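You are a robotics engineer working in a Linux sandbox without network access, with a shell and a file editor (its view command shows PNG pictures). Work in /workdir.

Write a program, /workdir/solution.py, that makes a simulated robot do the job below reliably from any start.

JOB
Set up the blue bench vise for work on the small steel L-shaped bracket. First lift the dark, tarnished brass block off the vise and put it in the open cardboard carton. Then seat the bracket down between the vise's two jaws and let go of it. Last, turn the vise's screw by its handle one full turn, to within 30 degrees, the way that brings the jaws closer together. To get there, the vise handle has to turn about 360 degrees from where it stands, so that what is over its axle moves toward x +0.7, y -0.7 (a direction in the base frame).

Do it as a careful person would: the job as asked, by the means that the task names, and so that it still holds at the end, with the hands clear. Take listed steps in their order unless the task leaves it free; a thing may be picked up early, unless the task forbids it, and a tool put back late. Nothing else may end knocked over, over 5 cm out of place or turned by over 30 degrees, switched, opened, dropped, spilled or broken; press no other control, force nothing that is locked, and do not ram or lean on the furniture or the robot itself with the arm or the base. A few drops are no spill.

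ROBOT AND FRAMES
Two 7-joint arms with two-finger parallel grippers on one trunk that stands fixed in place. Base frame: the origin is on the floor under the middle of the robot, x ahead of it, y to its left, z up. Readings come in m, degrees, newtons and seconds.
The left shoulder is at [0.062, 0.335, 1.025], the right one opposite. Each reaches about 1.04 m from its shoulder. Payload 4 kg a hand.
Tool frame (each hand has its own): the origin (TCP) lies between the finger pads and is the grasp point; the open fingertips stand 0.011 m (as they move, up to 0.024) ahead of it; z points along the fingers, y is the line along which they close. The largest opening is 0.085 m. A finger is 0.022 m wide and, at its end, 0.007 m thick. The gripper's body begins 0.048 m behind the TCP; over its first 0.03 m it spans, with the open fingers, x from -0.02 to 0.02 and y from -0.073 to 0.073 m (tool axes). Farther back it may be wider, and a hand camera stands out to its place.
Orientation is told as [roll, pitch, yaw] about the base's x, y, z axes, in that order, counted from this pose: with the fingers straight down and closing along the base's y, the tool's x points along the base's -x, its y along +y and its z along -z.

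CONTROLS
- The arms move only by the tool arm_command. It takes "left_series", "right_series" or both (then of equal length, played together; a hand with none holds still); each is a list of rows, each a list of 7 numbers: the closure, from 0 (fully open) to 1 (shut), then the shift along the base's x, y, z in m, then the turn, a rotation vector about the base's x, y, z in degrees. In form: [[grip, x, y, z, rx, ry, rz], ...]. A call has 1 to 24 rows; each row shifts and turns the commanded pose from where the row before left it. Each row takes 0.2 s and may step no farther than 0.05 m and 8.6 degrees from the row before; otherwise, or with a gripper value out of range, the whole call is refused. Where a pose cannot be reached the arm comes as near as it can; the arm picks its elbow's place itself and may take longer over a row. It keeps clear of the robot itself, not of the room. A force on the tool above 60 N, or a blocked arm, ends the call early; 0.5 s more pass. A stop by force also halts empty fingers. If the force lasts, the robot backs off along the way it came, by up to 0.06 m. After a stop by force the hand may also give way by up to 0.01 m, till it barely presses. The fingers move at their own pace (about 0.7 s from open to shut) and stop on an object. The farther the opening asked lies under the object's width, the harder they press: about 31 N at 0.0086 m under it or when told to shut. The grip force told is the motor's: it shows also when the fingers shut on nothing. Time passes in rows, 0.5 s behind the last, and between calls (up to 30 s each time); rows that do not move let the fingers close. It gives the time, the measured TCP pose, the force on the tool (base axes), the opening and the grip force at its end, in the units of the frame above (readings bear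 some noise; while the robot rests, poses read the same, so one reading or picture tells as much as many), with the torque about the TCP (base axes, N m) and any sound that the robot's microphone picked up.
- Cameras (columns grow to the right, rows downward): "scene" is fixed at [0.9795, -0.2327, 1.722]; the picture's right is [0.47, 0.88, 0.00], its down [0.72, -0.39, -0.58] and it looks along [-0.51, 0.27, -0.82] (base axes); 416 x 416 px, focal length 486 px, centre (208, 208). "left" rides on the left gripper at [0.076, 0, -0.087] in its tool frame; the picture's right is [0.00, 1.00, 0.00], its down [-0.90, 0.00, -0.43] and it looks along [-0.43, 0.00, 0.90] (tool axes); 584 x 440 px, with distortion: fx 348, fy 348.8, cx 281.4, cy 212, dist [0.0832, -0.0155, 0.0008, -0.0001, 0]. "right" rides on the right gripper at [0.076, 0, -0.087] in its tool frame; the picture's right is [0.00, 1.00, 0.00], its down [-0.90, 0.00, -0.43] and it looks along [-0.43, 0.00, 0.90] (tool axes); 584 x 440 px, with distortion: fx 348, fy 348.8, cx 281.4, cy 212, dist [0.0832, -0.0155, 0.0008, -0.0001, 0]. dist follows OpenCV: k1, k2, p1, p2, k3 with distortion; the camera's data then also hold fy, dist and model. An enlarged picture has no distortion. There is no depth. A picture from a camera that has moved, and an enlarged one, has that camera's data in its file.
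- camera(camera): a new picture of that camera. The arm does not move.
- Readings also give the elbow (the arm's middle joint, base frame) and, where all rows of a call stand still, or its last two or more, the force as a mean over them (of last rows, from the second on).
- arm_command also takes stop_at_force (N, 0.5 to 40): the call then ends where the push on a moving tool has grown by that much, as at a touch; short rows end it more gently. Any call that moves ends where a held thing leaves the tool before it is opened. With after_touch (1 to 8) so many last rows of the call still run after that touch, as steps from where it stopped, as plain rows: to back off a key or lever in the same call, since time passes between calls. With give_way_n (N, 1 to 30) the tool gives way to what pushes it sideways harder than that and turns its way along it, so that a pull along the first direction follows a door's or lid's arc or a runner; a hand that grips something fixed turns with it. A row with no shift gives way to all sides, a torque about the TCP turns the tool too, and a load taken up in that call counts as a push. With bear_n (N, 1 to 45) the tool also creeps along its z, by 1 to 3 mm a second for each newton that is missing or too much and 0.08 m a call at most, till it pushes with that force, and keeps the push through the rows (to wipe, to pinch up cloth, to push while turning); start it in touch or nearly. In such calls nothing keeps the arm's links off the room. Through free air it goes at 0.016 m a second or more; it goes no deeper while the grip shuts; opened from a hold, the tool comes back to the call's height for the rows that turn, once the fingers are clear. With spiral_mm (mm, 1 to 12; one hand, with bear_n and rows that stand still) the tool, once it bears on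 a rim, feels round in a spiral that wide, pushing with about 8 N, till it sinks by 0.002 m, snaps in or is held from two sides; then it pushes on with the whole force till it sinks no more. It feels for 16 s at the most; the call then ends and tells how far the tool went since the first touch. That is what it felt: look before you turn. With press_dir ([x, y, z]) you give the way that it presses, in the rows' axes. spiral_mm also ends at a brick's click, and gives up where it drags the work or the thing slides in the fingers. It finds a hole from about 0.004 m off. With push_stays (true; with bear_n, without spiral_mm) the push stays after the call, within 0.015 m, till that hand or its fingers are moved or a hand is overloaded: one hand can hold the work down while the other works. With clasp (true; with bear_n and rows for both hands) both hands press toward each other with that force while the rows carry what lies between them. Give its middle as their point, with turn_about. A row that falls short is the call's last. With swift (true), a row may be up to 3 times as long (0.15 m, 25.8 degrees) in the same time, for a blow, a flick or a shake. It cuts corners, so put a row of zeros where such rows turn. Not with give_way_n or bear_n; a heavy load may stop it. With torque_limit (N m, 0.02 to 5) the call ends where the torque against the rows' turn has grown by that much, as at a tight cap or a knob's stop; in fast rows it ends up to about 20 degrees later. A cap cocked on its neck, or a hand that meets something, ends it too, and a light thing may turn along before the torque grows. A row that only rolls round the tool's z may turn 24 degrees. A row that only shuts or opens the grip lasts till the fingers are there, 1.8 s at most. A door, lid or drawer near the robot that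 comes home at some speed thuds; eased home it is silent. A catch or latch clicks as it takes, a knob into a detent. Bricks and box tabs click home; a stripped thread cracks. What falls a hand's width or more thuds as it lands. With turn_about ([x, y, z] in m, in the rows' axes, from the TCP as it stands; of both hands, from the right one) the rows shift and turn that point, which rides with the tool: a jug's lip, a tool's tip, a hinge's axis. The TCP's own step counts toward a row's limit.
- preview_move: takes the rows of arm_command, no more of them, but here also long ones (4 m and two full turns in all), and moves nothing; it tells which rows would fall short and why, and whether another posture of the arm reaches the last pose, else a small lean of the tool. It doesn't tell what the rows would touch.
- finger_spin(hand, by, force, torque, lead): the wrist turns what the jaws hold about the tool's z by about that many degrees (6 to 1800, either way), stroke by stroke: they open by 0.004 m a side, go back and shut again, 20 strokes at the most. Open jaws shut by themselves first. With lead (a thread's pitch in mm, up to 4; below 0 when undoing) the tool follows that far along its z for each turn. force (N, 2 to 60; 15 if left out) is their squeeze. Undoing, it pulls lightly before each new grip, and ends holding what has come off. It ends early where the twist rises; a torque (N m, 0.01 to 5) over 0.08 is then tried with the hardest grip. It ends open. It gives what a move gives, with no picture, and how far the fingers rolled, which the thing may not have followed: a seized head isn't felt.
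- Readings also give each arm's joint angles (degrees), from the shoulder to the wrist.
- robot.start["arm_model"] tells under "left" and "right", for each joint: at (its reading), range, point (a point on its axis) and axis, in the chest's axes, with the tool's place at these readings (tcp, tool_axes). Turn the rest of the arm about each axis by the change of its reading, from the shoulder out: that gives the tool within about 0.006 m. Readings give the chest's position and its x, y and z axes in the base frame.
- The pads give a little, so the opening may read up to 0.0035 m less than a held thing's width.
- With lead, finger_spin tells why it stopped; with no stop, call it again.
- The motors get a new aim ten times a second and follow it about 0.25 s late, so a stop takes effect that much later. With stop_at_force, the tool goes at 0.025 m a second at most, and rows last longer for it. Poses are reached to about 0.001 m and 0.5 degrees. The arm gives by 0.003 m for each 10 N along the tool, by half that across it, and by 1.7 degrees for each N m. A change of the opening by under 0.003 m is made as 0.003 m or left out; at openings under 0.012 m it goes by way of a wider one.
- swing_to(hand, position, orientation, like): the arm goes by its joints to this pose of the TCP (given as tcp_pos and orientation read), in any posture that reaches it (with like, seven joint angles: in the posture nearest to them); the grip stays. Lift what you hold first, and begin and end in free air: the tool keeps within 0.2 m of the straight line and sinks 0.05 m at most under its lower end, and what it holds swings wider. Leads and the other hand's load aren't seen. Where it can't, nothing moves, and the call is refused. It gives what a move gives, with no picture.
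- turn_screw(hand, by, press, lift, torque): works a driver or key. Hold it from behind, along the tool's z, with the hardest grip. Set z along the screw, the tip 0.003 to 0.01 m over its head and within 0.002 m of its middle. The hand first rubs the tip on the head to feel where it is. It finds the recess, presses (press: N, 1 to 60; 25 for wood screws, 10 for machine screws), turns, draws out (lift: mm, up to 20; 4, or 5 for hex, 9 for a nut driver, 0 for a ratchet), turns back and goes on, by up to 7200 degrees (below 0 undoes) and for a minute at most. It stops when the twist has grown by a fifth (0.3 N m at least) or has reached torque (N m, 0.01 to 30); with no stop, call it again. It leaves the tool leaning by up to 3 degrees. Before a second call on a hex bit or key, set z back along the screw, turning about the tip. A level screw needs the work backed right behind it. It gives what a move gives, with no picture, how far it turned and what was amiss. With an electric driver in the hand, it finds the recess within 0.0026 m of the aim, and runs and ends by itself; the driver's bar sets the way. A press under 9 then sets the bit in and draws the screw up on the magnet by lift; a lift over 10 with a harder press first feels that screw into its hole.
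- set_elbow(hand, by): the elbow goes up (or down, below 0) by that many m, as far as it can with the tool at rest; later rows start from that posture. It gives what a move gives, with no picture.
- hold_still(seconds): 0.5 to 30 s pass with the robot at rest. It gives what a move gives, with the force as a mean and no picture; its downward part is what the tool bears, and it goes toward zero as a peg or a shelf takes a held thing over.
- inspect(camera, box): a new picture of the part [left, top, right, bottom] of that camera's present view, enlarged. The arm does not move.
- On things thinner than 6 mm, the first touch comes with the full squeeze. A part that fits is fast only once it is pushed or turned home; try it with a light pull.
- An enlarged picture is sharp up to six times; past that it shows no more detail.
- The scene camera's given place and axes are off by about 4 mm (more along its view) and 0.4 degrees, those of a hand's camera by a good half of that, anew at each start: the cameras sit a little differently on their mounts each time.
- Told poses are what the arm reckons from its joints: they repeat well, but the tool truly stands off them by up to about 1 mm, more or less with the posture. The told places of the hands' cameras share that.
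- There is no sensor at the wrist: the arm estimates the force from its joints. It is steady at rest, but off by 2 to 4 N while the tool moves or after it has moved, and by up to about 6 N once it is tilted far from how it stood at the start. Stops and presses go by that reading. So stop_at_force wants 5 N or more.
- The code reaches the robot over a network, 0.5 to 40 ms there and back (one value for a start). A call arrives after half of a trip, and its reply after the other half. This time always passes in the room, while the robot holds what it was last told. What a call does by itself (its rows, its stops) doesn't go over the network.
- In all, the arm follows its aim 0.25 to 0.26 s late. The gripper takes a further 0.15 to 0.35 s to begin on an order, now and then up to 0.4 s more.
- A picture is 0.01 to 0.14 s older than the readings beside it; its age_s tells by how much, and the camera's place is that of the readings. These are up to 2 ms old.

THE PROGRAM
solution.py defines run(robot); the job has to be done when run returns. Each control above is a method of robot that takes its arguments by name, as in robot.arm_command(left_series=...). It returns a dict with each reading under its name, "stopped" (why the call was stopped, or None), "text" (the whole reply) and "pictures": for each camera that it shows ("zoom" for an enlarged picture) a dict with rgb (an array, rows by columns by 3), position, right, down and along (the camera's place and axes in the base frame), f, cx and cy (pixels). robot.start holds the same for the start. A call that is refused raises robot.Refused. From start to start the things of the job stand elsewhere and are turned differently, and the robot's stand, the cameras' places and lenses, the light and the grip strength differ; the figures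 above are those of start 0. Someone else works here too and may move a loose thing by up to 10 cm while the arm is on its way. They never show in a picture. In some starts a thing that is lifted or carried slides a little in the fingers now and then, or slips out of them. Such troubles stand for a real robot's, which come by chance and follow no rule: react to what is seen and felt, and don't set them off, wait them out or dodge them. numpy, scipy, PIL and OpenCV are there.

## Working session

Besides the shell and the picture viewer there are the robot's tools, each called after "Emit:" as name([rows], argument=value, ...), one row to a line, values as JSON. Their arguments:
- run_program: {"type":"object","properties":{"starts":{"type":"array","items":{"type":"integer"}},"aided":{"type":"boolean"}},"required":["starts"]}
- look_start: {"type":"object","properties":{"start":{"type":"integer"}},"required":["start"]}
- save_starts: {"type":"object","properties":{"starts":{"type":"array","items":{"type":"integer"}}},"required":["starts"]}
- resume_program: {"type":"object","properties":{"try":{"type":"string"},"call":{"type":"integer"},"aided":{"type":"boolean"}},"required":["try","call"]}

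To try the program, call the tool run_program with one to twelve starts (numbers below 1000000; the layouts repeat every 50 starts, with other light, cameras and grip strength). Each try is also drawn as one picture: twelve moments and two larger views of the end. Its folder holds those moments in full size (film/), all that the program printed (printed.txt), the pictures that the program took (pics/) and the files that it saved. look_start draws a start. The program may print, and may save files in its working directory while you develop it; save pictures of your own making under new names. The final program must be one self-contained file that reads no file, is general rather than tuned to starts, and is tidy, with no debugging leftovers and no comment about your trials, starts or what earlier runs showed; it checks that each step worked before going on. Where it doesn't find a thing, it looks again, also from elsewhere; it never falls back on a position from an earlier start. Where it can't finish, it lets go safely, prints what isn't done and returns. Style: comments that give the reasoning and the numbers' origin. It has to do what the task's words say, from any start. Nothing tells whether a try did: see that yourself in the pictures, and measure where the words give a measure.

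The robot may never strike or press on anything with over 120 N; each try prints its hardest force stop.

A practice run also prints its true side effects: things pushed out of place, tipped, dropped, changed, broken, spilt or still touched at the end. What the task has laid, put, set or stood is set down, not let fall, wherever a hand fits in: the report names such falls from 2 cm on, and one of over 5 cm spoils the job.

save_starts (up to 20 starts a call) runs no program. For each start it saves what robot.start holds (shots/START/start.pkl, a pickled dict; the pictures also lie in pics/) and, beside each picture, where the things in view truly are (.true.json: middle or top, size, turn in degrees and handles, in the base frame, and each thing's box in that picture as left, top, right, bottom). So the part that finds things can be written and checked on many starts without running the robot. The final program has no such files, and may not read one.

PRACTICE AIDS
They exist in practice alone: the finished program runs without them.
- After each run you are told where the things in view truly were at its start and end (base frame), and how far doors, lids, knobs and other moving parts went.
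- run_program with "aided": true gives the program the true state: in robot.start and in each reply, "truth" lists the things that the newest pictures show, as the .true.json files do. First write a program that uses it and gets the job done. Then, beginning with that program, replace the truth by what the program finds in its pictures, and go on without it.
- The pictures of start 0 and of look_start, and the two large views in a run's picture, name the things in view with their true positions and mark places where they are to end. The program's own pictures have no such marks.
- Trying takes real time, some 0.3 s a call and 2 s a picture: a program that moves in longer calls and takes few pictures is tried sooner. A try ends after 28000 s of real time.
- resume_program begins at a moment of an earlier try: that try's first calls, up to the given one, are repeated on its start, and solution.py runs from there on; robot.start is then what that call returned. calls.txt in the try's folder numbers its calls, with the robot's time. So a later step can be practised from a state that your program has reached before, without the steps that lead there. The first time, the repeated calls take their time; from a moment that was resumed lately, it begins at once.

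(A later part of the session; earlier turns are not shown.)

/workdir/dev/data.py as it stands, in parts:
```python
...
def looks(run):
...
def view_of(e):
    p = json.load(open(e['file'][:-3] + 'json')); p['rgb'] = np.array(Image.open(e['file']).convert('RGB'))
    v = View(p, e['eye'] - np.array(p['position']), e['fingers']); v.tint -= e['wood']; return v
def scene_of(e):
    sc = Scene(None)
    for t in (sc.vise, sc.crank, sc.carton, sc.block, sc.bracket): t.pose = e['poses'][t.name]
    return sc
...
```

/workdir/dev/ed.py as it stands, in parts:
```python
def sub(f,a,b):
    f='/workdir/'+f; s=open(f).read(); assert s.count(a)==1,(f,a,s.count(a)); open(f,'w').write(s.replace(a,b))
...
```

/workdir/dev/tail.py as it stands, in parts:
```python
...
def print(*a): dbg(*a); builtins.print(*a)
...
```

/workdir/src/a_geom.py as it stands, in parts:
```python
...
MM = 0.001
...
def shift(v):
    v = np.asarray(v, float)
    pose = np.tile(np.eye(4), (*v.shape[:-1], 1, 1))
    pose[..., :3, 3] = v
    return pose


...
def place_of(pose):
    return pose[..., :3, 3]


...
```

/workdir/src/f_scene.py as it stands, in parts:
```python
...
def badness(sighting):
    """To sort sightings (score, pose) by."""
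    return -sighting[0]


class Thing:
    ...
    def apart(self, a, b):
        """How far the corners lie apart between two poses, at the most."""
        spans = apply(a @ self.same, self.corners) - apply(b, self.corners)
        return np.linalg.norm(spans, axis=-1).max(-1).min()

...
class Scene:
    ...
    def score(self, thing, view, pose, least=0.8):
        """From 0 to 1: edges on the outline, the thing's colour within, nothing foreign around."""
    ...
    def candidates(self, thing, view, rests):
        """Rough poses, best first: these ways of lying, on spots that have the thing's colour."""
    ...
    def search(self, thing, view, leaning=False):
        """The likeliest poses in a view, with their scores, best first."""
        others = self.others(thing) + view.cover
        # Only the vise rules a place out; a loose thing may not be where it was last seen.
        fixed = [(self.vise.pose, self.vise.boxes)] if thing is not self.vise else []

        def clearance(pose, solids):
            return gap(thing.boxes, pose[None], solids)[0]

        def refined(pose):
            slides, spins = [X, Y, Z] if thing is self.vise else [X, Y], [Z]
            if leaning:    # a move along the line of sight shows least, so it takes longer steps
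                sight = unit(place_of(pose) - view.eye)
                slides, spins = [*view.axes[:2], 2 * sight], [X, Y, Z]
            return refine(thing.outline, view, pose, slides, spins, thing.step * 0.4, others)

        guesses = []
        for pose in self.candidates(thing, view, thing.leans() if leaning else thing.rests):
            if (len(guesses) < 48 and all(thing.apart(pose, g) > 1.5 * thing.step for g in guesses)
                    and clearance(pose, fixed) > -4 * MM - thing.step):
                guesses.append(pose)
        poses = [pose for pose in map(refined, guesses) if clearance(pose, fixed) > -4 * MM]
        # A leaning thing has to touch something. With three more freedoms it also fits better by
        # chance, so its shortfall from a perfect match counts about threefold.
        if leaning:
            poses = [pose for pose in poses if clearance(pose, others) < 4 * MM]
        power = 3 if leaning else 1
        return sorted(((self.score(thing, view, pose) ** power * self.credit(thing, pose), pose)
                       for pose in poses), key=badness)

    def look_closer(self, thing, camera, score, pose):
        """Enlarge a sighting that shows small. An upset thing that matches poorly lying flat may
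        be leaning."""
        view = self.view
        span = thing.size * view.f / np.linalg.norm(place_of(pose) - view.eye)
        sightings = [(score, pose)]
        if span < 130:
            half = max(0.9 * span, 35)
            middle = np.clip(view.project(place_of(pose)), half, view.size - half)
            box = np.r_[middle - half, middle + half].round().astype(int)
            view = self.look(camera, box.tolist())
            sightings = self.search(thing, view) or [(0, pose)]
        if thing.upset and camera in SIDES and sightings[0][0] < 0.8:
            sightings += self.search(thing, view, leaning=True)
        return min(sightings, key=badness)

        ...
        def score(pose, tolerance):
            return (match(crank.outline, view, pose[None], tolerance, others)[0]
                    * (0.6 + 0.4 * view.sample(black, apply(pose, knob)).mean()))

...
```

```bash
cd /workdir; for s in 117 118; do echo "== $s"; grep -n -B12 -A8 "Trying" runs/014_start$s/debug.txt | cut -c1-190; done; echo == 126; grep -n -B6 -A22 "Trying" runs/014_start126/debug.txt | cut -c1-190
```

```text
== 117
51-  search bracket in #50 right zoom 1.0s 0.96 err [ 1.2 -1.2 -1.7] [ 0.   0.  -0.3] tilt0 up [0. 0. 1.]
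52-  plan 4s [] r w14 c1.1 lean43@60 tilt0 deep9 | r w14 c3.5 lean28@77 tilt16 deep9 |
53-   #52 r n8 g0.00  t121.1 p[823.3 103.5 985.7] w85.2 F[ 1.4  0.9 -0.8] q[ 32  60  -6  35  24  46 -30] e1.24  
54-  search bracket in #53 right 2.6s 0.71 err [ 1.2 -1.5 -1.7] [ 0.   0.  -0.3] tilt0 up [0. 0. 1.]
55-  search bracket in #54 right zoom 1.0s 0.93 err [ 1.  -1.5 -1.7] [ 0.   0.  -0.2] tilt0 up [0. 0. 1.]
56-   #55 r n1 g0.62  t126.3 p[823.3 103.5 985.7] w32.0 F[ 1.5  1.1 -0.7] q[ 32  60  -6  35  24  46 -30] e1.24  
57-   #56 r n1 g0.62  t127.0 p[823.5 101.9 984.2] w32.0 F[ 1.4  1.8 -0.5] q[ 32  60  -6  35  24  46 -30] e1.24  
58-   #57 r n13 g0.62 S7 t130.1 p[835.3 106.2 926.5] w32.0 F[1.9 1.7 0.7] q[ 32  64  -6  36  28  41 -34] e1.21  
59-  advance short 1.2
60-   #58 r n1 g1.00  t131.4 p[834.7 106.6 926.7] w0.0 F[1.9 1.4 0.4] q[ 32  64  -6  36  28  41 -34] e1.21  
61-   #59 r n1 g0.62  t132.8 p[834.7 106.6 926.8] w32.0 F[1.7 1.3 0.7] q[ 32  64  -6  36  28  41 -34] e1.21  
62-   #60 r n6 g0.62 S20 t135.7 p[823.4 102.3 985.3] w32.0 F[ 3.   2.6 -0.2] q[ 32  60  -7  36  26  46 -31] e1.24  
63:Trying again: the fingers did not close on the bracket as planned.
64-   #61 r n1 g0.00  t137.2 p[823.9 103.  985.5] w85.2 F[ 2.6  2.4 -0.2] q[ 32  60  -7  35  26  46 -31] e1.24  
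65-  search bracket in #62 right 2.7s 0.75 err [ 1.7 -1.4 -1.7] [0.  0.  0.2] tilt0 up [0. 0. 1.]
66-  search bracket in #63 right zoom 1.1s 0.95 err [ 1.6 -1.4 -1.7] [0.  0.  0.5] tilt0 up [0. 0. 1.]
67-  plan 5s [] l w2 c2.4 lean42@-11 tilt4 deep12 | l w2 c5.2 lean38@32 tilt22 deep12 |
68-  plan 5s [] r w2 c1.3 lean27@28 tilt1 deep9 | r w2 c1.0 lean29@74 tilt7 deep9 |
69-  plan 6s [] l w2 c0.8 lean53@-16 tilt2 deep15 | l w2 c0.7 lean49@74 tilt4 deep15 |
70-   #65 r n24 g0.00  t162.7 p[ 463.5 -279.3 1121.6] w85.2 F[ 0.3  1.6 -0.7] q[  1   0  -4  96  -4  67 -26] e1.45  
71-   #66 r n19 g0.00  t167.0 p[ 270.6 -589.2 1223.8] w85.2 F[ 0.  -0.1 -0.6] q[-24   4  30  70  -2 107   4] e1.44  
== 118
51-  search bracket in #50 right zoom 1.0s 0.99 err [ 1.  -0.6 -0.9] [ 0.   0.  -0.2] tilt0 up [0. 0. 1.]
52-  plan 4s [] r w14 c2.6 lean30@121 tilt4 deep5 | r w14 c1.1 lean22@90 tilt7 deep5 |
53-   #52 r n12 g0.00  t112.3 p[664.8 174.7 984.8] w85.3 F[-0.5 -1.3  0.3] q[ 23  63 -48  30  26  70  26] e1.22  
54-  search bracket in #53 right 3.8s 0.79 err [ 1.2 -0.8 -0.9] [ 0.   0.  -0.9] tilt0 up [0. 0. 1.]
55-  search bracket in #54 right zoom 1.5s 0.97 err [ 0.9 -0.6 -0.9] [ 0.   0.  -0.5] tilt0 up [0. 0. 1.]
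56-   #55 r n1 g0.62  t119.2 p[664.8 174.7 984.8] w32.5 F[ 0.1 -1.  -0.8] q[ 22  63 -48  30  26  70  25] e1.22  
57-   #56 r n1 g0.62  t119.9 p[664.8 174.7 984.8] w32.5 F[ 0.  -1.  -0.9] q[ 22  63 -48  30  26  70  25] e1.22  
58-   #57 r n12 g0.62 S7 t122.8 p[664.8 173.9 925.4] w32.5 F[-0.7  0.1  0.3] q[ 20  65 -49  39  28  62  24] e1.21  
59-  advance short 0.6
60-   #58 r n1 g1.00  t124.1 p[665.  173.6 925.2] w0.0 F[ 0.  -0.7  0.5] q[ 20  65 -49  39  28  62  24] e1.21  
61-   #59 r n1 g0.62  t125.2 p[665.  173.6 925.2] w31.9 F[ 0.1 -0.7  0.4] q[ 20  65 -49  39  28  62  24] e1.21  
62-   #60 r n6 g0.62 S20 t128.2 p[664.9 174.4 984.8] w31.9 F[ 0.7 -0.7  0.1] q[ 22  63 -48  31  27  70  25] e1.22  
63:Trying again: the fingers did not close on the bracket as planned.
64-   #61 r n1 g0.00  t129.7 p[664.9 174.4 984.8] w85.3 F[ 0.2 -0.5 -0.2] q[ 22  63 -48  30  26  70  25] e1.22  
65-  search bracket in #62 right 3.9s 0.73 err [ 0.1 -1.1 -0.9] [ 0.   0.  -0.3] tilt0 up [0. 0. 1.]
66-  search bracket in #63 right zoom 0.9s 0.94 err [ 0.3 -1.1 -0.9] [0.  0.  0.3] tilt0 up [0. 0. 1.]
67-  plan 5s [] r w2 c1.2 lean31@29 tilt4 deep12 | r w2 c0.8 lean19@91 tilt12 deep12 |
68-   #65 r n20 g0.00  t144.1 p[673.4 123.  983.6] w85.3 F[-1.2 -0.6  0.1] q[ 46  60  -7  28  35  80 -75] e1.24  
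69-  search bracket in #66 right 2.6s 0.87 err [-0.8 -1.1 -0.9] [0.  0.  0.2] tilt0 up [0. 0. 1.]
70-  search bracket in #67 right zoom 0.9s 0.98 err [-0.7 -1.5 -0.9] [ 0.   0.  -0.3] tilt0 up [0. 0. 1.]
71-   #68 r n1 g0.76  t149.4 p[673.4 123.  983.6] w20.3 F[-0.8 -1.1 -0.1] q[ 46  60  -7  28  35  79 -75] e1.24  
== 126
25-   #31 r n1 g0.46  t70.5 p[ 783.   -96.  1100.8] w46.2 F[ 0.7  1.5 -0.6] q[  1  51 -39  33  18  72  23] e1.29  
26-   #32 r n1 g0.46  t71.2 p[ 783.1  -95.7 1099.8] w46.2 F[-0.5  1.5  0.6] q[  2  51 -39  32  19  74  24] e1.29  
27-   #33 r n12 g0.46 S7 t74.1 p[ 783.7  -96.6 1039.8] w45.9 F[-0.9  1.6  1.4] q[ -1  51 -39  44  18  62  23] e1.29  
28-  advance short 0.7
29-   #34 r n1 g1.00  t76.3 p[ 783.5  -96.4 1039.9] w27.9 F[-0.6  1.1  1.1] q[ -1  51 -39  44  18  62  23] e1.29  
30-   #35 r n7 g1.00 S20 t77.8 p[ 783.1  -97.  1068.4] w0.0 F[-1.1  1.4  0.6] q[  0  51 -39  40  18  67  24] e1.30 stopped in row 4 (right hand): the held thing left the tool; the commanded 
31:Trying again: the block slipped out of the fingers.
32-   #36 r n4 g1.00 S20 t79.5 p[ 782.6  -97.2 1098.1] w0.0 F[-1.5  0.6  0.7] q[  1  51 -39  33  17  73  24] e1.29  
33-   #37 r n1 g0.00  t81.3 p[ 782.7  -97.2 1098. ] w85.3 F[-1.5  0.6  0.8] q[  1  51 -39  33  17  73  24] e1.29  
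34-  search block in #38 right 0.9s 0.92 err [ 1.6  0.2 -0.2] [ 0.   0.  -0.2] tilt0 up [0. 0. 1.]
35-  plan 4s [] r w28 c0.7 lean32@91 tilt0 deep9 | r w28 c2.2 lean17@86 tilt15 deep9 |
36-   #40 r n5 g0.00  t87.6 p[ 783.2  -98.2 1100.1] w85.3 F[-0.6  0.6 -0.4] q[  1  51 -39  33  17  72  25] e1.29  
37-  search block in #41 right 0.9s 0.91 err [ 1.5  0.1 -0.2] [ 0.  0. -0.] tilt0 up [0. 0. 1.]
38-   #42 r n1 g0.46  t90.0 p[ 783.4  -98.5 1100.4] w46.2 F[-1.1  0.7  1.2] q[  1  51 -39  33  17  72  25] e1.29  
39-   #43 r n1 g0.46  t90.7 p[ 783.3  -98.6 1099.2] w46.2 F[-0.7  0.7  1.3] q[  1  51 -39  33  17  72  25] e1.29  
40-   #44 r n12 g0.46 S7 t93.6 p[ 784.4  -99.2 1038.5] w46.2 F[-1.1  1.1  0.9] q[ -2  51 -39  45  17  61  25] e1.29  
41-  advance short 1.6
42-   #45 r n1 g1.00  t94.9 p[ 784.1  -99.2 1039.3] w27.9 F[-1.   1.  -0.2] q[ -2  51 -39  45  17  61  25] e1.29  
43-   #46 r n7 g1.00 S20 t97.8 p[ 783.6  -98.2 1098.9] w27.9 F[-2.   0.7 -2.5] q[  1  51 -38  32  16  73  26] e1.29  
44-  picked w27.9
45-   #48 r n23 g1.00  t103.1 p[ 491.6  241.5 1039.4] w27.9 F[-1.3  1.1 -3. ] q[ 48  51 -26  34  26  82 -21] e1.29  
46-  search carton in #49 right 1.9s 0.56 err [ 1.1  0.1 -0.2] [ 0.   0.  -1.7] tilt0 up [0. 0. 1.]
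47-  confirm carton True 0.59 err [ 3.  -1.3 -0.2] [0.  0.  0.1] tilt0 up [0. 0. 1.]
48-  in hand block err [ 0.7  0.2 -0.6] [-10.1  11.5  -0.2] tilt15 up [ 0.  -0.3  1. ]
49-  placing 0s r w28 c2.2 lean17@87 tilt15 deep9 detour 0.01
50-   #50 r n1 g1.00  t106.3 p[ 492.4  241.8 1037.6] w27.9 F[-1.4  0.7 -2.5] q[ 48  51 -26  34  26  82 -21] e1.29  
51-   #51 r n16 g1.00 S7 t110.8 p[491.8 242.2 958.4] w27.9 F[-1.   1.9 -2.6] q[ 44  52 -28  48  28  69 -25] e1.29  
52-  advance short 1.3
53-   #52 r n17 g1.00 S7 t113.5 p[492.6 242.2 949.1] w27.9 F[-0.3  1.  -0.7] q[ 45  52 -27  49  29  67 -26] e1.28 stopped in row 11 (right hand): the force on the tool changed by as much as 
```

```bash
cd /workdir; export OMP_NUM_THREADS=1; python - <<'EOF'
import pickle,glob
for r in sorted(glob.glob('runs/01[1-4]_*/log.pkl')):
    L=pickle.load(open(r,'rb')); prev=None; out=[]
    dbg=open(r.replace('log.pkl','debug.txt')).read()
    if 'did not close on the bracket' not in dbg: continue
    for e in L:
        t=e['truth'].get('bracket')
        if t and not e['held']:
            cur=(tuple(t['centre']),t['yaw'],t.get('tilt'))
            if cur!=prev: out.append((e['n'],cur)); prev=cur
    print(r); [print('   ',o) for o in out]
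    lines=dbg.split('\n')
    for i,l in enumerate(lines):
        if 'did not close on the bracket' in l:
            print('    ',[x for x in lines[:i] if 'plan ' in x][-1], '|', lines[i-1][:12])
EOF
cat dev/t_show.py | head -40; python dev/t_show.py 014_start108/28/block
```

```text
runs/011_start2/log.pkl
    (1, ((0.66, 0.104, 0.902), 49.0, 0))
    (67, ((0.698, 0.193, 0.902), 34.0, 0))
    (91, ((0.672, 0.162, 0.902), -112.0, 0))
    (108, ((0.674, 0.162, 0.902), -112.0, 0))
    (128, ((0.768, -0.039, 0.973), -138.0, 0))
       plan 4s [] r w2 c0.6 lean25@94 tilt0 deep10 | r w2 c0.9 lean23@90 tilt2 deep10 | |    #65 r n6 
runs/013_start6/log.pkl
    (1, ((0.723, 0.06, 0.902), 156.0, 0))
    (61, ((0.816, 0.067, 0.902), 175.0, 0))
    (76, ((0.75, 0.039, 0.902), 176.0, 0))
    (96, ((0.802, -0.073, 0.973), -137.0, 0))
       plan 7s [] r w2 c0.9 lean31@24 tilt1 deep10 | r w2 c1.3 lean26@74 tilt9 deep10 | |    #59 r n7 
runs/014_start117/log.pkl
    (1, ((0.853, 0.112, 0.902), 104.0, 0))
    (62, ((0.892, 0.078, 0.902), 116.0, 0))
    (87, ((0.724, 0.118, 0.902), -151.0, 0))
    (112, ((0.801, -0.077, 0.973), -137.0, 0))
       plan 4s [] r w14 c1.1 lean43@60 tilt0 deep9 | r w14 c3.5 lean28@77 tilt16 deep9 | |    #60 r n6 
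runs/014_start118/log.pkl
    (1, ((0.666, 0.179, 0.902), -23.0, 0))
    (62, ((0.679, 0.108, 0.902), -25.0, 0))
    (82, ((0.73, -0.078, 0.973), 45.0, 0))
       plan 4s [] r w14 c2.6 lean30@121 tilt4 deep5 | r w14 c1.1 lean22@90 tilt7 deep5 | |    #60 r n6 
# t_show.py NAME run/n ...   (n = call number in debug.txt)
import sys,glob
for f in sorted(glob.glob('src/*.py'))+['dev/tools.py','dev/data.py']: exec(open(f).read())
ims=[]
for spec in sys.argv[1:]:
    run,n,*name=spec.split('/')
    e=[e for e in looks('runs/'+run) if e['n']==int(n)][0]
    v=view_of(e); sc=scene_of(e); items=[]
    for nm in name:
        th=getattr(sc,nm)
        if e['found'].get(nm): items.append((th.outline,e['found'][nm][0][1],sc.others(th)+v.cover))
        elif th.pose is not None: items.append((th.outline,th.pose,sc.others(th)+v.cover))
    ims.append(label(show(v,items,584/v.size[0],bool(os.environ.get('E'))),spec))
sheet(ims,min(3,len(ims)),'dev/m.png')
```

View /workdir/dev/m.png

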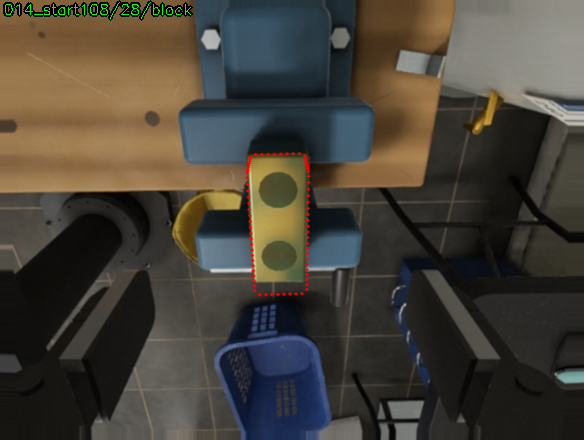

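```bash
cd /workdir; export OMP_NUM_THREADS=1; cat dev/data.py; cat dev/t_search.py; cat > /tmp/q.py <<'EOF'
import sys,glob
for f in sorted(glob.glob('src/*.py'))+['dev/tools.py','dev/data.py']: exec(open(f).read())
e=[e for e in looks('runs/014_start108') if e['n']==28][0]
v=view_of(e); sc=scene_of(e); th=sc.block; P=th.pose
others=sc.others(th)+v.cover
for d in range(-12,13,2): print(d, round(float(sc.score(th,v,shift([0,d*MM,0])@P)),2), end=' | ')
print()
C=sc.candidates(th,v,th.rests)
for c in C[:14]: print((place_of(c)-place_of(P))/MM, round(th.apart(c,P)/MM,1))
for s,p in sc.search(th,v)[:6]: print(round(s,2),(place_of(p)-place_of(P))/MM)
EOF
python /tmp/q.py
```

```text
# loads a run's looks: entries with .view
import pickle, glob, json, os, re
from PIL import Image
def true_pose(name, t):
    if name == 'vise': return shift([*t['top'][:2], 0.89]) @ turn(Z * t['yaw'])
    if name == 'carton': return shift([*t['centre'][:2], 0.89]) @ turn(Z * t['yaw'])
    if name == 'block': return shift(t['centre']) @ turn(Z * (t['yaw'] - 90))
    if name == 'bracket': return shift([*t['centre'][:2], t['foot_top_z'][0] + 0.0125]) @ turn(Z * (t['yaw'] + 180))
def looks(run):
    log = pickle.load(open(run + '/log.pkl', 'rb'))
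    fs = [f for f in sorted(glob.glob(run + '/pics/*.png')) if not os.path.basename(f).startswith('000_')]
    if len(fs) != len(log): print('MISMATCH', run, len(fs), len(log))
    for e, f in zip(log, fs): e['file'] = f
    sc = Scene(None)
    class A: pass
    sc.arms = A()
    cache = run + '/wood.pkl'
    if os.path.exists(cache): W = pickle.load(open(cache, 'rb'))
    else:
        W = []
        for e in log[:len(fs)]:
            if len(e['wood']) == 3: W.append(e['wood']); continue
            e['wood'] = 0
            if not e['box']: sc.arms.view = lambda c, b: view_of(e); sc.look(e['camera'])
            W.append(sc.wood.get(e['camera'], WOOD))
        pickle.dump(W, open(cache, 'wb'))
    for e, w in zip(log, W): e['wood'] = w
    return log[:len(fs)]
def view_of(e):
    p = json.load(open(e['file'][:-3] + 'json')); p['rgb'] = np.array(Image.open(e['file']).convert('RGB'))
    v = View(p, e['eye'] - np.array(p['position']), e['fingers']); v.tint -= e['wood']; return v
def scene_of(e):
    sc = Scene(None)
    for t in (sc.vise, sc.crank, sc.carton, sc.block, sc.bracket): t.pose = e['poses'][t.name]
    return sc
def off(th, pose, t):
    P = true_pose(th.name, t) @ th.same
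    return distance(P[0], pose) / MM, np.linalg.norm(rotvec_between(P, pose), axis=1).min()
import sys,glob
for f in sorted(glob.glob('src/*.py'))+['dev/tools.py','dev/data.py']: exec(open(f).read())
name=sys.argv[1]; mode=sys.argv[2]; ims=[]; ST=[]
for run in sys.argv[3:]:
  for e in looks(run):
    if e['held']==name or name not in e['truth'] or (mode=='asked' and name not in e['asked']): continue
    if e['poses']['vise'] is None and name!='vise': continue
    v=view_of(e); sc=scene_of(e); th=getattr(sc,name); t=e['truth'][name]; t0=time.time()
    th.pose=None
    if e['held'] and e['fingers']: getattr(sc,e['held']).pose=e['fingers'][0][0]@inverse(e['grasp'])
    if e['n']>140 and run.endswith('14'): continue
    if e['n']>int(os.environ.get('N',9999)): continue
    r=sc.search(th,v); dt=time.time()-t0
    P=true_pose(name,t); lim=40 if e['camera']=='scene' else 8
    offs=[off(th,p,t) for _,p in r]
    good=[(s,o) for (s,p),o in zip(r,offs) if o[0]<lim and (o[1]<12 or t.get('tilt',0) and t['tilt']>3)]
    near=[s for (s,p),o in zip(r,offs) if o[0]<max(lim,15) and not(o[0]<lim and (o[1]<12 or t.get('tilt',0) and t['tilt']>3))]
    bad=[s for (s,p),o in zip(r,offs) if o[0]>=max(lim,15)]
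    vis=name in e['shown'] and v.shows(apply(P,th.corners)).mean()
    g=good[0][0] if good else 0; b=max(bad+[0]); n=max(near+[0])
    flag='!!' if max(b,n)>float(os.environ.get('T',9)) or (vis==1 and (g<0.5 or g<max(b,n))) or (b>0.5 and b>g) else ''
    ST.append((e['camera']=='scene',bool(e['box']),vis==1,g,n,b))
    if flag or os.environ.get('ALL'): print(e['file'][5:].replace('pics/','').replace('.png','').ljust(26),'vis %.1f d%3.0f good %.2f'%(vis,np.linalg.norm(place_of(P)-v.eye)*100,g),'(%4.1f %3.0f)'%good[0][1] if good else ' '*10,'near %.2f bad %.2f %.1fs'%(n,b,dt),flag,flush=True)
    if flag and r:
        if max(b,n)>0.4: r=[x for x,o in zip(r,offs) if x[0]==max(b,n)]
        c=v.project(place_of(r[0][1])); h=max(35,int(th.size*v.f/np.linalg.norm(place_of(r[0][1])-v.eye))); k=150/h
        im=show(v,[(th.outline,r[0][1],sc.solids(th)+v.cover)],k,k<3); im=np.pad(im,((300,300),(300,300),(0,0))); x,y=(np.clip(c,0,v.size)*k).astype(int)+300
        ims.append(label(im[y-150:y+150,x-150:x+150].copy(),e['file'][5:].replace('pics/','')+' %.2f'%r[0][0]))
if ims: sheet(ims[:30],6,f'dev/m_{name}.png')
ST=np.array(ST,float)
for a in (1,0):
  for z in (0,1):
    m=(ST[:,0]==a)&(ST[:,1]==z); k=m&(ST[:,2]==1)
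    if k.any(): print('scene' if a else 'hand','zoom' if z else 'full','n',m.sum(),'good q0/10/50',np.quantile(ST[k,3],[0,.1,.5]).round(2),'near q90/100',np.quantile(ST[m,4],[.9,1]).round(2),'bad q90/100',np.quantile(ST[m,5],[.9,1]).round(2))
-12 0.55 | -10 0.69 | -8 0.7 | -6 0.54 | -4 0.58 | -2 0.65 | 0 0.69 | 2 0.6 | 4 0.52 | 6 0.53 | 8 0.51 | 10 0.55 | 12 0.47 | 
[  3.348    4.4599 -18.    ] 69.7
[  3.372   10.4599 -18.    ] 68.3
[  3.348    4.4599 -18.    ] 69.1
[ -2.652    4.4839 -18.    ] 69.7
[  3.2519 -19.5399 -39.    ] 43.8
[  3.324  -1.54  -18.   ] 69.9
[ -2.652    4.4839 -18.    ] 69.7
[  3.348    4.4599 -18.    ] 69.7
[-1.632   9.4799  0.    ] 9.8
[  3.348    4.4599 -18.    ] 69.1
[  3.372   10.4599 -18.    ] 68.3
[-1.632   9.4799  0.    ] 9.8
[  3.372   10.4599 -18.    ] 67.9
[  3.2519 -19.5399 -39.    ] 43.8
0.77 [ 0.2579 -8.5739  0.    ]
0.77 [ 0.3059 -8.544   0.    ]
0.76 [ 0.372  -8.6399  0.    ]
0.76 [ 0.186 -8.52   0.   ]
0.76 [ 0.3239 -8.4598  0.    ]
0.75 [ 0.234 -0.72   0.   ]
```

```bash
cd /workdir; export OMP_NUM_THREADS=1; cat > /tmp/e4.py <<'EOF'
exec(open('dev/ed.py').read())
f='src/f_scene.py'
sub(f,'''        guesses = []
''','''        def rank(sighting):    # of two that match about as well, take the one that agrees with before
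            stayed = thing.pose is not None and thing.apart(sighting[1], thing.pose) < 4 * MM
            return badness(sighting) * (1.1 if stayed else 1)

        guesses = []
'''.replace("# of two that match about as well, take the one that agrees with before","# of two that match about as well, trust the one that hasn't moved"))
sub(f,'''                       for pose in poses), key=badness)
''','''                       for pose in poses), key=rank)
''')
sub(f,'''            sightings = self.search(thing, view) or [(0, pose)]
''','''            sightings = self.search(thing, view)[:1] or [(0, pose)]
''')
sub(f,'''            sightings += self.search(thing, view, leaning=True)
''','''            sightings += self.search(thing, view, leaning=True)[:1]
''')
EOF
python /tmp/e4.py; python /tmp/q.py | tail -6
(ALL=1 python dev/t_search.py block asked runs/013_* > /tmp/b1 2>&1 & ALL=1 python dev/t_search.py block asked runs/014_* > /tmp/b2 2>&1; wait); cat /tmp/b1 /tmp/b2 | awk '/good/ && /near/ && !/q0/ {for(i=1;i<=NF;i++){if($i=="good")g=$(i+1); if($i=="near")n=$(i+1); if($i=="bad")b=$(i+1)}; if (n>g-0.12 || b>g-0.12) print} /q0/ {print}'
```

```text
0.75 [ 0.234 -0.72   0.   ]
0.75 [ 0.144  -0.7441  0.    ]
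0.77 [ 0.2579 -8.5739  0.    ]
0.77 [ 0.3059 -8.544   0.    ]
0.76 [ 0.372  -8.6399  0.    ]
0.76 [ 0.186 -8.52   0.   ]
013_start24/032_right      vis 1.0 d 26 good 0.71 ( 3.2   0) near 0.54 bad 0.60 1.0s 
013_start59/039_right      vis 1.0 d 26 good 0.59 ( 1.1   0) near 0.49 bad 0.54 1.0s 
hand full n 32 good q0/10/50 [0.59 0.76 0.88] near q90/100 [0.74 0.75] bad q90/100 [0.65 0.74]
hand zoom n 16 good q0/10/50 [0.84 0.88 0.94] near q90/100 [0.81 0.83] bad q90/100 [0.72 0.78]
014_start101/054_left      vis 1.0 d 22 good 0.85 ( 4.7   1) near 0.76 bad 0.65 1.1s 
014_start108/036_left      vis 1.0 d 18 good 0.75 ( 0.6   0) near 0.77 bad 0.57 1.1s !!
014_start108/096_left      vis 1.0 d 18 good 0.69 ( 0.6   0) near 0.58 bad 0.51 1.0s 
014_start108/100_left      vis 1.0 d 17 good 0.70 ( 1.2   0) near 0.20 bad 0.67 1.1s 
014_start108/109_left      vis 1.0 d 18 good 0.68 ( 0.6   1) near 0.40 bad 0.67 1.1s 
014_start108/115_left      vis 1.0 d 16 good 0.64 ( 0.6   1) near 0.59 bad 0.42 1.1s 
014_start108/133_left      vis 1.0 d 20 good 0.61 ( 6.8   0) near 0.60 bad 0.58 0.9s 
014_start117/033_right     vis 1.0 d 26 good 0.74 ( 2.2   0) near 0.63 bad 0.51 1.0s 
014_start120/038_right     vis 1.0 d 26 good 0.77 ( 2.4   0) near 0.66 bad 0.50 1.0s 
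014_start126/072_right     vis 1.0 d 23 good 0.83 ( 4.3   0) near 0.75 bad 0.50 0.9s 
014_start126/073_zoom      vis 1.0 d 23 good 0.92 ( 2.3   0) near 0.82 bad 0.70 1.0s 
014_start128/065_right     vis 1.0 d 23 good 0.76 ( 5.4   1) near 0.66 bad 0.58 0.9s 
014_start128/066_zoom      vis 1.0 d 23 good 0.89 ( 5.5   1) near 0.81 bad 0.62 1.0s 
014_start129/065_right     vis 1.0 d 23 good 0.74 ( 4.3   0) near 0.63 bad 0.58 0.9s 
hand full n 58 good q0/10/50 [0.61 0.74 0.88] near q90/100 [0.76 0.78] bad q90/100 [0.64 0.67]
hand zoom n 24 good q0/10/50 [0.89 0.92 0.95] near q90/100 [0.8  0.82] bad q90/100 [0.64 0.7 ]
```

```bash
cd /workdir; export OMP_NUM_THREADS=1; E=1 python dev/t_show.py 014_start108/76/block 014_start108/79/block 014_start108/87/block 014_start108/91/block 014_start108/28/block; grep "search block" runs/014_start108/debug.txt | cut -c1-100
```

```text
  search block in #14 left 0.9s 0.93 err [ 0.7 -0.1  0.2] [0.  0.  0.1] tilt0 up [0. 0. 1.]
  search block in #24 left 0.8s 0.84 err [ 0.2 -0.1  0.2] [0.  0.  0.4] tilt0 up [0. 0. 1.]
  search block in #25 left zoom 0.8s 0.97 err [0.2 0.3 0.2] [ 0.   0.  -0.4] tilt0 up [0. 0. 1.]
  search block in #28 left 1.1s 0.77 err [ 0.5 -8.2  0.2] [0.  0.  0.3] tilt0 up [0. 0. 1.]
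  search block in #76 left 1.0s 0.69 err [ 0.6 -0.2  0.2] [ 0.   0.  -0.3] tilt0 up [0. 0. 1.]
  search block in #79 left 1.0s 0.70 err [ 0.4 -1.1  0.2] [0.  0.  0.3] tilt0 up [0. 0. 1.]
  search block in #87 left 1.0s 0.68 err [0.5 0.1 0.2] [ 0.   0.  -1.1] tilt0 up [0. 0. 1.]
  search block in #87 left LEAN 4.9s nothing
  search block in #91 left 1.0s 0.64 err [0.6 0.2 0.2] [ 0.   0.  -0.8] tilt0 up [0. 0. 1.]
  search block in #91 left LEAN 4.9s nothing
  search block in #106 left 1.0s 0.61 err [ 5.3  1.8 -3.8] [0.  0.  0.3] tilt0 up [0. 0. 1.]
```

View /workdir/dev/m.png

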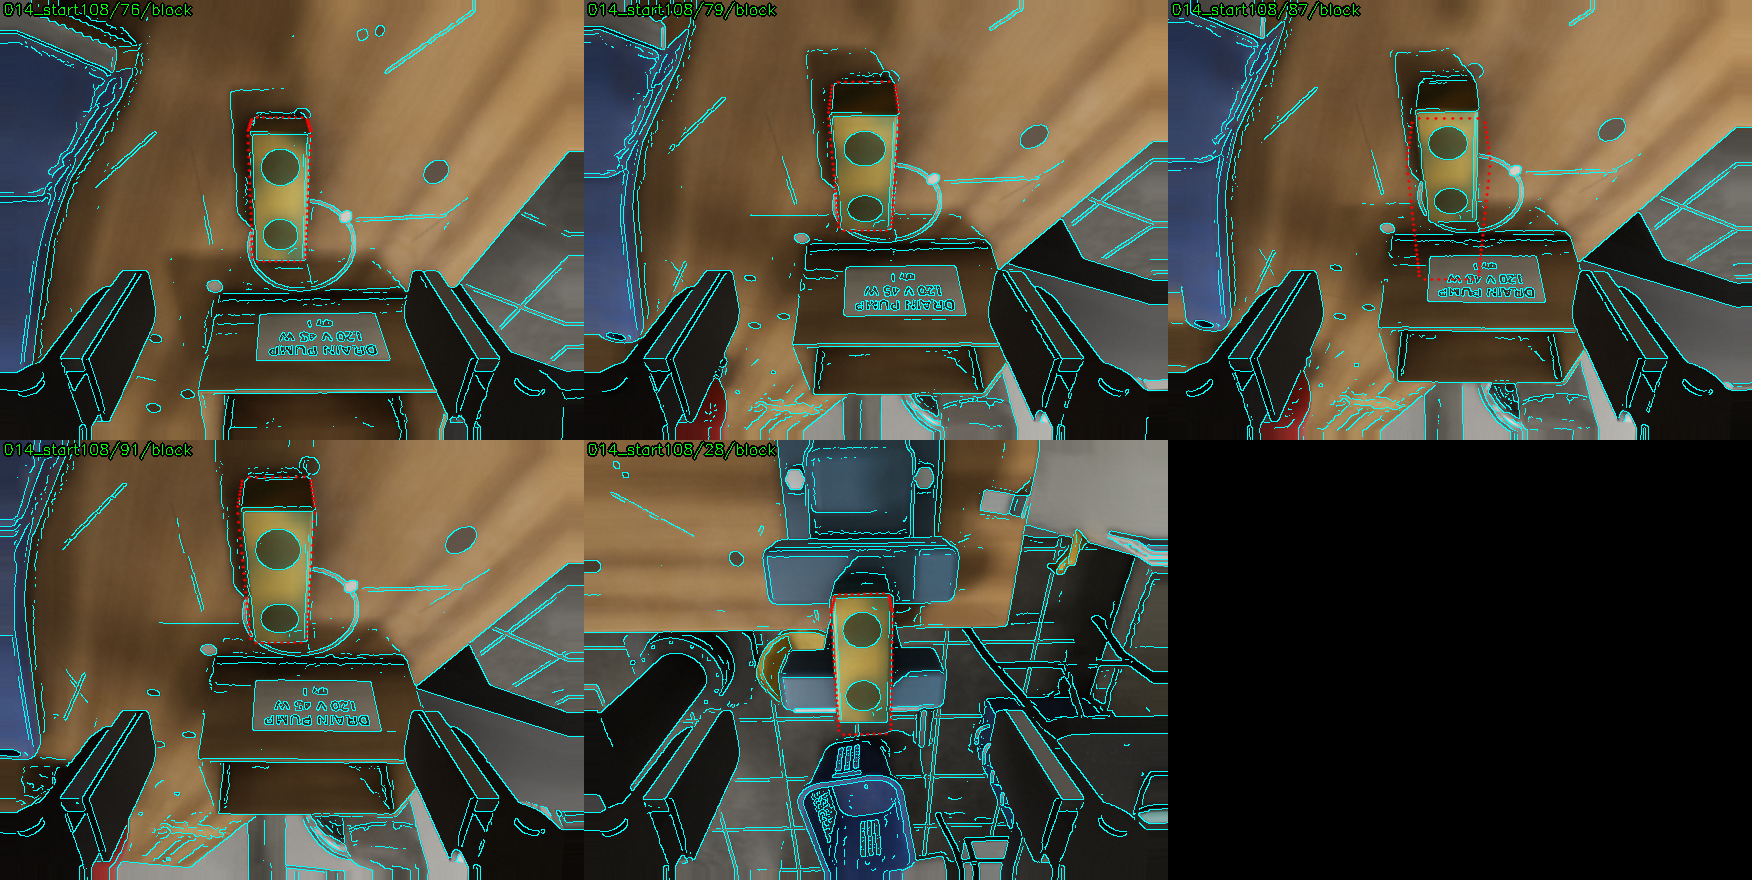

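```bash
cd /workdir; export OMP_NUM_THREADS=1; sed -i 's|^name=sys.argv\[1\]; mode|exec(os.environ.get("X",""))\nname=sys.argv[1]; mode|' dev/t_search.py; sed -i "s|^    if k.any(): print('scene' if a else 'hand','zoom' if z else 'full','n',m.sum(),|    if k.any(): print('scene' if a else 'hand','zoom' if z else 'full','n',m.sum(),'margin q0/5/25/50',np.quantile(ST[k,3]-ST[k,4:6].max(1),[0,.05,.25,.5]).round(2),|" dev/t_search.py
R="runs/012_* runs/013_* runs/014_*"
(ALL=1 python dev/t_search.py block asked $R > /tmp/b1 2>&1 & X='BLOCK=shape((-14,14,-35,35,-14,14))' ALL=1 python dev/t_search.py block asked $R > /tmp/b2 2>&1; wait); grep -h "q0" /tmp/b1 /tmp/b2; grep -h '!!' /tmp/b1; echo; grep -h '!!' /tmp/b2
```

```text
scene full n 4 margin q0/5/25/50 [-0.53 -0.52 -0.52 -0.52] good q0/10/50 [0. 0. 0.] near q90/100 [0. 0.] bad q90/100 [0.52 0.53]
hand full n 165 margin q0/5/25/50 [-0.88 -0.73  0.1   0.17] good q0/10/50 [0.   0.   0.86] near q90/100 [0.75 0.78] bad q90/100 [0.69 0.88]
hand zoom n 83 margin q0/5/25/50 [0.08 0.1  0.16 0.2 ] good q0/10/50 [0.69 0.89 0.94] near q90/100 [0.79 0.83] bad q90/100 [0.91 0.95]
scene full n 4 margin q0/5/25/50 [-0.51 -0.51 -0.51 -0.51] good q0/10/50 [0. 0. 0.] near q90/100 [0. 0.] bad q90/100 [0.51 0.51]
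hand full n 165 margin q0/5/25/50 [-0.81 -0.71  0.08  0.15] good q0/10/50 [0.  0.  0.8] near q90/100 [0.71 0.74] bad q90/100 [0.64 0.81]
hand zoom n 83 margin q0/5/25/50 [-0.    0.11  0.14  0.22] good q0/10/50 [0.59 0.85 0.91] near q90/100 [0.77 0.82] bad q90/100 [0.91 0.93]
012_start6/063_right       vis 1.0 d 35 good 0.00            near 0.00 bad 0.36 0.9s !!
012_start6/068_right       vis 1.0 d 42 good 0.00            near 0.00 bad 0.47 1.0s !!
012_start6/069_zoom        vis 0.2 d 42 good 0.00            near 0.00 bad 0.71 0.9s !!
012_start6/078_left        vis 1.0 d 21 good 0.00            near 0.00 bad 0.87 1.0s !!
012_start6/079_left        vis 1.0 d 21 good 0.00            near 0.00 bad 0.88 1.1s !!
012_start6/090_left        vis 1.0 d 31 good 0.00            near 0.00 bad 0.78 0.9s !!
012_start6/091_zoom        vis 0.5 d 31 good 0.00            near 0.00 bad 0.94 0.9s !!
012_start6/095_left        vis 0.8 d 23 good 0.00            near 0.00 bad 0.56 0.9s !!
012_start6/096_zoom        vis 0.4 d 23 good 0.00            near 0.00 bad 0.69 1.0s !!
012_start6/101_scene       vis 1.0 d 87 good 0.00            near 0.00 bad 0.50 0.7s !!
012_start6/102_zoom        vis 0.2 d 87 good 0.00            near 0.00 bad 0.77 0.8s !!
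012_start6/106_right       vis 1.0 d 30 good 0.00            near 0.00 bad 0.53 1.0s !!
012_start6/107_zoom        vis 0.2 d 30 good 0.00            near 0.00 bad 0.71 1.0s !!
012_start6/111_right       vis 1.0 d 31 good 0.00            near 0.00 bad 0.13 0.9s !!
012_start6/114_right       vis 1.0 d 32 good 0.00            near 0.00 bad 0.73 1.0s !!
012_start6/115_zoom        vis 0.5 d 32 good 0.00            near 0.00 bad 0.87 1.0s !!
012_start6/125_right       vis 1.0 d 28 good 0.00            near 0.00 bad 0.69 1.0s !!
012_start6/126_zoom        vis 0.2 d 28 good 0.00            near 0.00 bad 0.80 1.0s !!
012_start6/134_left        vis 0.5 d 19 good 0.00            near 0.00 bad 0.63 1.0s !!
012_start6/143_left        vis 0.5 d 19 good 0.00            near 0.00 bad 0.60 1.0s !!
012_start6/147_left        vis 1.0 d 22 good 0.00            near 0.00 bad 0.68 1.0s !!
012_start6/148_zoom        vis 0.5 d 22 good 0.00            near 0.00 bad 0.90 0.9s !!
012_start6/157_left        vis 1.0 d 22 good 0.00            near 0.00 bad 0.71 0.9s !!
012_start6/158_zoom        vis 0.5 d 22 good 0.00            near 0.00 bad 0.91 0.9s !!
012_start6/162_left        vis 0.5 d 24 good 0.00            near 0.00 bad 0.61 1.0s !!
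012_start6/163_zoom        vis 0.5 d 24 good 0.00            near 0.00 bad 0.80 1.0s !!
012_start6/167_left        vis 1.0 d 23 good 0.00            near 0.00 bad 0.80 1.0s !!
012_start6/168_zoom        vis 0.5 d 23 good 0.00            near 0.00 bad 0.90 1.0s !!
012_start6/169_left        vis 1.0 d 23 good 0.00            near 0.00 bad 0.81 1.0s !!
012_start6/170_zoom        vis 0.5 d 23 good 0.00            near 0.00 bad 0.90 1.0s !!
012_start6/174_left        vis 0.5 d 22 good 0.00            near 0.00 bad 0.53 1.0s !!
012_start6/175_zoom        vis 0.5 d 22 good 0.00            near 0.00 bad 0.69 1.0s !!
012_start6/179_scene       vis 1.0 d 87 good 0.00            near 0.00 bad 0.52 0.8s !!
012_start6/180_zoom        vis 0.2 d 87 good 0.00            near 0.00 bad 0.77 0.8s !!
012_start6/184_right       vis 1.0 d 30 good 0.00            near 0.00 bad 0.55 1.0s !!
012_start6/185_zoom        vis 0.2 d 31 good 0.00            near 0.00 bad 0.67 1.0s !!
012_start6/188_right       vis 1.0 d 31 good 0.00            near 0.00 bad 0.13 0.8s !!
012_start6/191_right       vis 1.0 d 32 good 0.00            near 0.00 bad 0.76 1.0s !!
012_start6/192_zoom        vis 0.5 d 32 good 0.00            near 0.00 bad 0.94 0.9s !!
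012_start6/200_left        vis 0.6 d 21 good 0.00            near 0.00 bad 0.58 1.0s !!
012_start6/209_left        vis 0.8 d 21 good 0.00            near 0.00 bad 0.60 1.1s !!
012_start6/210_zoom        vis 0.5 d 21 good 0.00            near 0.00 bad 0.72 1.1s !!
012_start6/215_left        vis 1.0 d 24 good 0.00            near 0.00 bad 0.39 1.0s !!
012_start6/216_left        vis 1.0 d 24 good 0.00            near 0.00 bad 0.40 1.0s !!
012_start6/219_left        vis 1.0 d 28 good 0.00            near 0.00 bad 0.73 1.0s !!
012_start6/220_zoom        vis 0.5 d 28 good 0.00            near 0.00 bad 0.92 1.0s !!
012_start6/224_left        vis 1.0 d 22 good 0.00            near 0.00 bad 0.57 1.0s !!
012_start6/225_zoom        vis 0.5 d 22 good 0.00            near 0.00 bad 0.83 1.0s !!
012_start6/226_left        vis 1.0 d 22 good 0.00            near 0.00 bad 0.60 1.0s !!
012_start6/227_zoom        vis 0.5 d 22 good 0.00            near 0.00 bad 0.78 1.0s !!
012_start6/230_left        vis 0.9 d 28 good 0.00            near 0.00 bad 0.73 0.9s !!
012_start6/231_zoom        vis 0.2 d 28 good 0.00            near 0.00 bad 0.91 0.9s !!
012_start6/236_scene       vis 1.0 d 87 good 0.00            near 0.00 bad 0.53 0.8s !!
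012_start6/237_zoom        vis 0.2 d 87 good 0.00            near 0.00 bad 0.77 0.8s !!
012_start6/241_left        vis 1.0 d 36 good 0.00            near 0.00 bad 0.69 0.9s !!
012_start6/242_zoom        vis 0.5 d 36 good 0.00            near 0.00 bad 0.95 1.0s !!
012_start6/246_left        vis 1.0 d 28 good 0.00            near 0.00 bad 0.74 1.1s !!
012_start6/247_zoom        vis 0.5 d 28 good 0.00            near 0.00 bad 0.95 1.0s !!
012_start6/250_left        vis 1.0 d 27 good 0.00            near 0.00 bad 0.75 1.0s !!
012_start6/251_zoom        vis 0.4 d 27 good 0.00            near 0.00 bad 0.92 1.0s !!
012_start6/256_scene       vis 1.0 d 87 good 0.00            near 0.00 bad 0.52 0.7s !!
012_start6/257_zoom        vis 0.6 d 87 good 0.00            near 0.00 bad 0.75 0.8s !!
012_start6/261_left        vis 1.0 d 34 good 0.00            near 0.00 bad 0.71 0.9s !!
012_start6/262_zoom        vis 0.5 d 34 good 0.00            near 0.00 bad 0.93 0.9s !!
014_start108/036_left      vis 1.0 d 18 good 0.75 ( 0.6   0) near 0.77 bad 0.57 1.2s !!

012_start30/061_left       vis 1.0 d 21 good 0.47 ( 4.8   0) near 0.42 bad 0.39 1.1s !!
012_start30/062_zoom       vis 1.0 d 21 good 0.59 ( 4.8   1) near 0.59 bad 0.56 1.1s !!
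012_start6/063_right       vis 1.0 d 35 good 0.00            near 0.00 bad 0.31 1.0s !!
012_start6/068_right       vis 1.0 d 42 good 0.00            near 0.00 bad 0.51 1.0s !!
012_start6/069_zoom        vis 0.2 d 42 good 0.00            near 0.00 bad 0.78 1.1s !!
012_start6/078_left        vis 1.0 d 21 good 0.00            near 0.00 bad 0.79 1.1s !!
012_start6/079_left        vis 1.0 d 21 good 0.00            near 0.00 bad 0.81 1.2s !!
012_start6/090_left        vis 1.0 d 31 good 0.00            near 0.00 bad 0.71 1.0s !!
012_start6/091_zoom        vis 0.5 d 31 good 0.00            near 0.00 bad 0.93 0.9s !!
012_start6/095_left        vis 0.8 d 23 good 0.00            near 0.00 bad 0.64 1.1s !!
012_start6/096_zoom        vis 0.4 d 23 good 0.00            near 0.00 bad 0.74 1.1s !!
012_start6/101_scene       vis 1.0 d 87 good 0.00            near 0.00 bad 0.51 0.8s !!
012_start6/102_zoom        vis 0.2 d 87 good 0.00            near 0.00 bad 0.73 0.9s !!
012_start6/106_right       vis 1.0 d 30 good 0.00            near 0.00 bad 0.58 1.1s !!
012_start6/107_zoom        vis 0.2 d 30 good 0.00            near 0.00 bad 0.76 1.1s !!
012_start6/111_right       vis 1.0 d 31 good 0.00            near 0.00 bad 0.12 0.9s !!
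012_start6/114_right       vis 1.0 d 32 good 0.00            near 0.00 bad 0.60 1.1s !!
012_start6/115_zoom        vis 0.5 d 32 good 0.00            near 0.00 bad 0.84 1.0s !!
012_start6/125_right       vis 1.0 d 28 good 0.00            near 0.00 bad 0.63 1.1s !!
012_start6/126_zoom        vis 0.2 d 28 good 0.00            near 0.00 bad 0.79 1.2s !!
012_start6/134_left        vis 0.5 d 19 good 0.00            near 0.00 bad 0.62 1.0s !!
012_start6/143_left        vis 0.5 d 19 good 0.00            near 0.00 bad 0.61 1.0s !!
012_start6/147_left        vis 1.0 d 22 good 0.00            near 0.00 bad 0.64 1.0s !!
012_start6/148_zoom        vis 0.5 d 22 good 0.00            near 0.00 bad 0.89 1.0s !!
012_start6/157_left        vis 1.0 d 22 good 0.00            near 0.00 bad 0.66 1.0s !!
012_start6/158_zoom        vis 0.5 d 22 good 0.00            near 0.00 bad 0.91 1.0s !!
012_start6/162_left        vis 0.5 d 24 good 0.00            near 0.00 bad 0.60 1.1s !!
012_start6/163_zoom        vis 0.5 d 24 good 0.00            near 0.00 bad 0.86 1.1s !!
012_start6/167_left        vis 1.0 d 23 good 0.00            near 0.00 bad 0.73 1.0s !!
012_start6/168_zoom        vis 0.5 d 23 good 0.00            near 0.00 bad 0.91 1.0s !!
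012_start6/169_left        vis 1.0 d 23 good 0.00            near 0.00 bad 0.74 1.0s !!
012_start6/170_zoom        vis 0.5 d 23 good 0.00            near 0.00 bad 0.90 1.1s !!
012_start6/174_left        vis 0.5 d 22 good 0.00            near 0.00 bad 0.56 1.1s !!
012_start6/175_zoom        vis 0.5 d 22 good 0.00            near 0.00 bad 0.79 1.1s !!
012_start6/179_scene       vis 1.0 d 87 good 0.00            near 0.00 bad 0.51 0.9s !!
012_start6/180_zoom        vis 0.2 d 87 good 0.00            near 0.00 bad 0.75 1.0s !!
012_start6/184_right       vis 1.0 d 30 good 0.00            near 0.00 bad 0.61 1.1s !!
012_start6/185_zoom        vis 0.2 d 31 good 0.00            near 0.00 bad 0.68 1.1s !!
012_start6/188_right       vis 1.0 d 31 good 0.00            near 0.00 bad 0.18 0.9s !!
012_start6/191_right       vis 1.0 d 32 good 0.00            near 0.00 bad 0.61 1.1s !!
012_start6/192_zoom        vis 0.5 d 32 good 0.00            near 0.00 bad 0.91 1.1s !!
012_start6/200_left        vis 0.6 d 21 good 0.00            near 0.00 bad 0.59 1.1s !!
012_start6/209_left        vis 0.8 d 21 good 0.00            near 0.00 bad 0.60 1.1s !!
012_start6/210_zoom        vis 0.5 d 21 good 0.00            near 0.00 bad 0.75 1.1s !!
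012_start6/215_left        vis 1.0 d 24 good 0.00            near 0.00 bad 0.34 1.1s !!
012_start6/216_left        vis 1.0 d 24 good 0.00            near 0.00 bad 0.35 1.1s !!
012_start6/219_left        vis 1.0 d 28 good 0.00            near 0.00 bad 0.73 1.1s !!
012_start6/220_zoom        vis 0.5 d 28 good 0.00            near 0.00 bad 0.91 1.0s !!
012_start6/224_left        vis 1.0 d 22 good 0.00            near 0.00 bad 0.62 1.0s !!
012_start6/225_zoom        vis 0.5 d 22 good 0.00            near 0.00 bad 0.81 1.0s !!
012_start6/226_left        vis 1.0 d 22 good 0.00            near 0.00 bad 0.63 1.0s !!
012_start6/227_zoom        vis 0.5 d 22 good 0.00            near 0.00 bad 0.81 1.0s !!
012_start6/230_left        vis 0.9 d 28 good 0.00            near 0.00 bad 0.67 1.0s !!
012_start6/231_zoom        vis 0.2 d 28 good 0.00            near 0.00 bad 0.90 1.0s !!
012_start6/236_scene       vis 1.0 d 87 good 0.00            near 0.00 bad 0.51 0.8s !!
012_start6/237_zoom        vis 0.2 d 87 good 0.00            near 0.00 bad 0.74 0.9s !!
012_start6/241_left        vis 1.0 d 36 good 0.00            near 0.00 bad 0.71 1.0s !!
012_start6/242_zoom        vis 0.5 d 36 good 0.00            near 0.00 bad 0.92 1.0s !!
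012_start6/246_left        vis 1.0 d 28 good 0.00            near 0.00 bad 0.75 1.1s !!
012_start6/247_zoom        vis 0.5 d 28 good 0.00            near 0.00 bad 0.91 1.1s !!
012_start6/250_left        vis 1.0 d 27 good 0.00            near 0.00 bad 0.74 1.0s !!
012_start6/251_zoom        vis 0.4 d 27 good 0.00            near 0.00 bad 0.93 1.1s !!
012_start6/256_scene       vis 1.0 d 87 good 0.00            near 0.00 bad 0.51 0.8s !!
012_start6/257_zoom        vis 0.6 d 87 good 0.00            near 0.00 bad 0.72 0.9s !!
012_start6/261_left        vis 1.0 d 34 good 0.00            near 0.00 bad 0.67 1.0s !!
012_start6/262_zoom        vis 0.5 d 34 good 0.00            near 0.00 bad 0.93 1.0s !!
```

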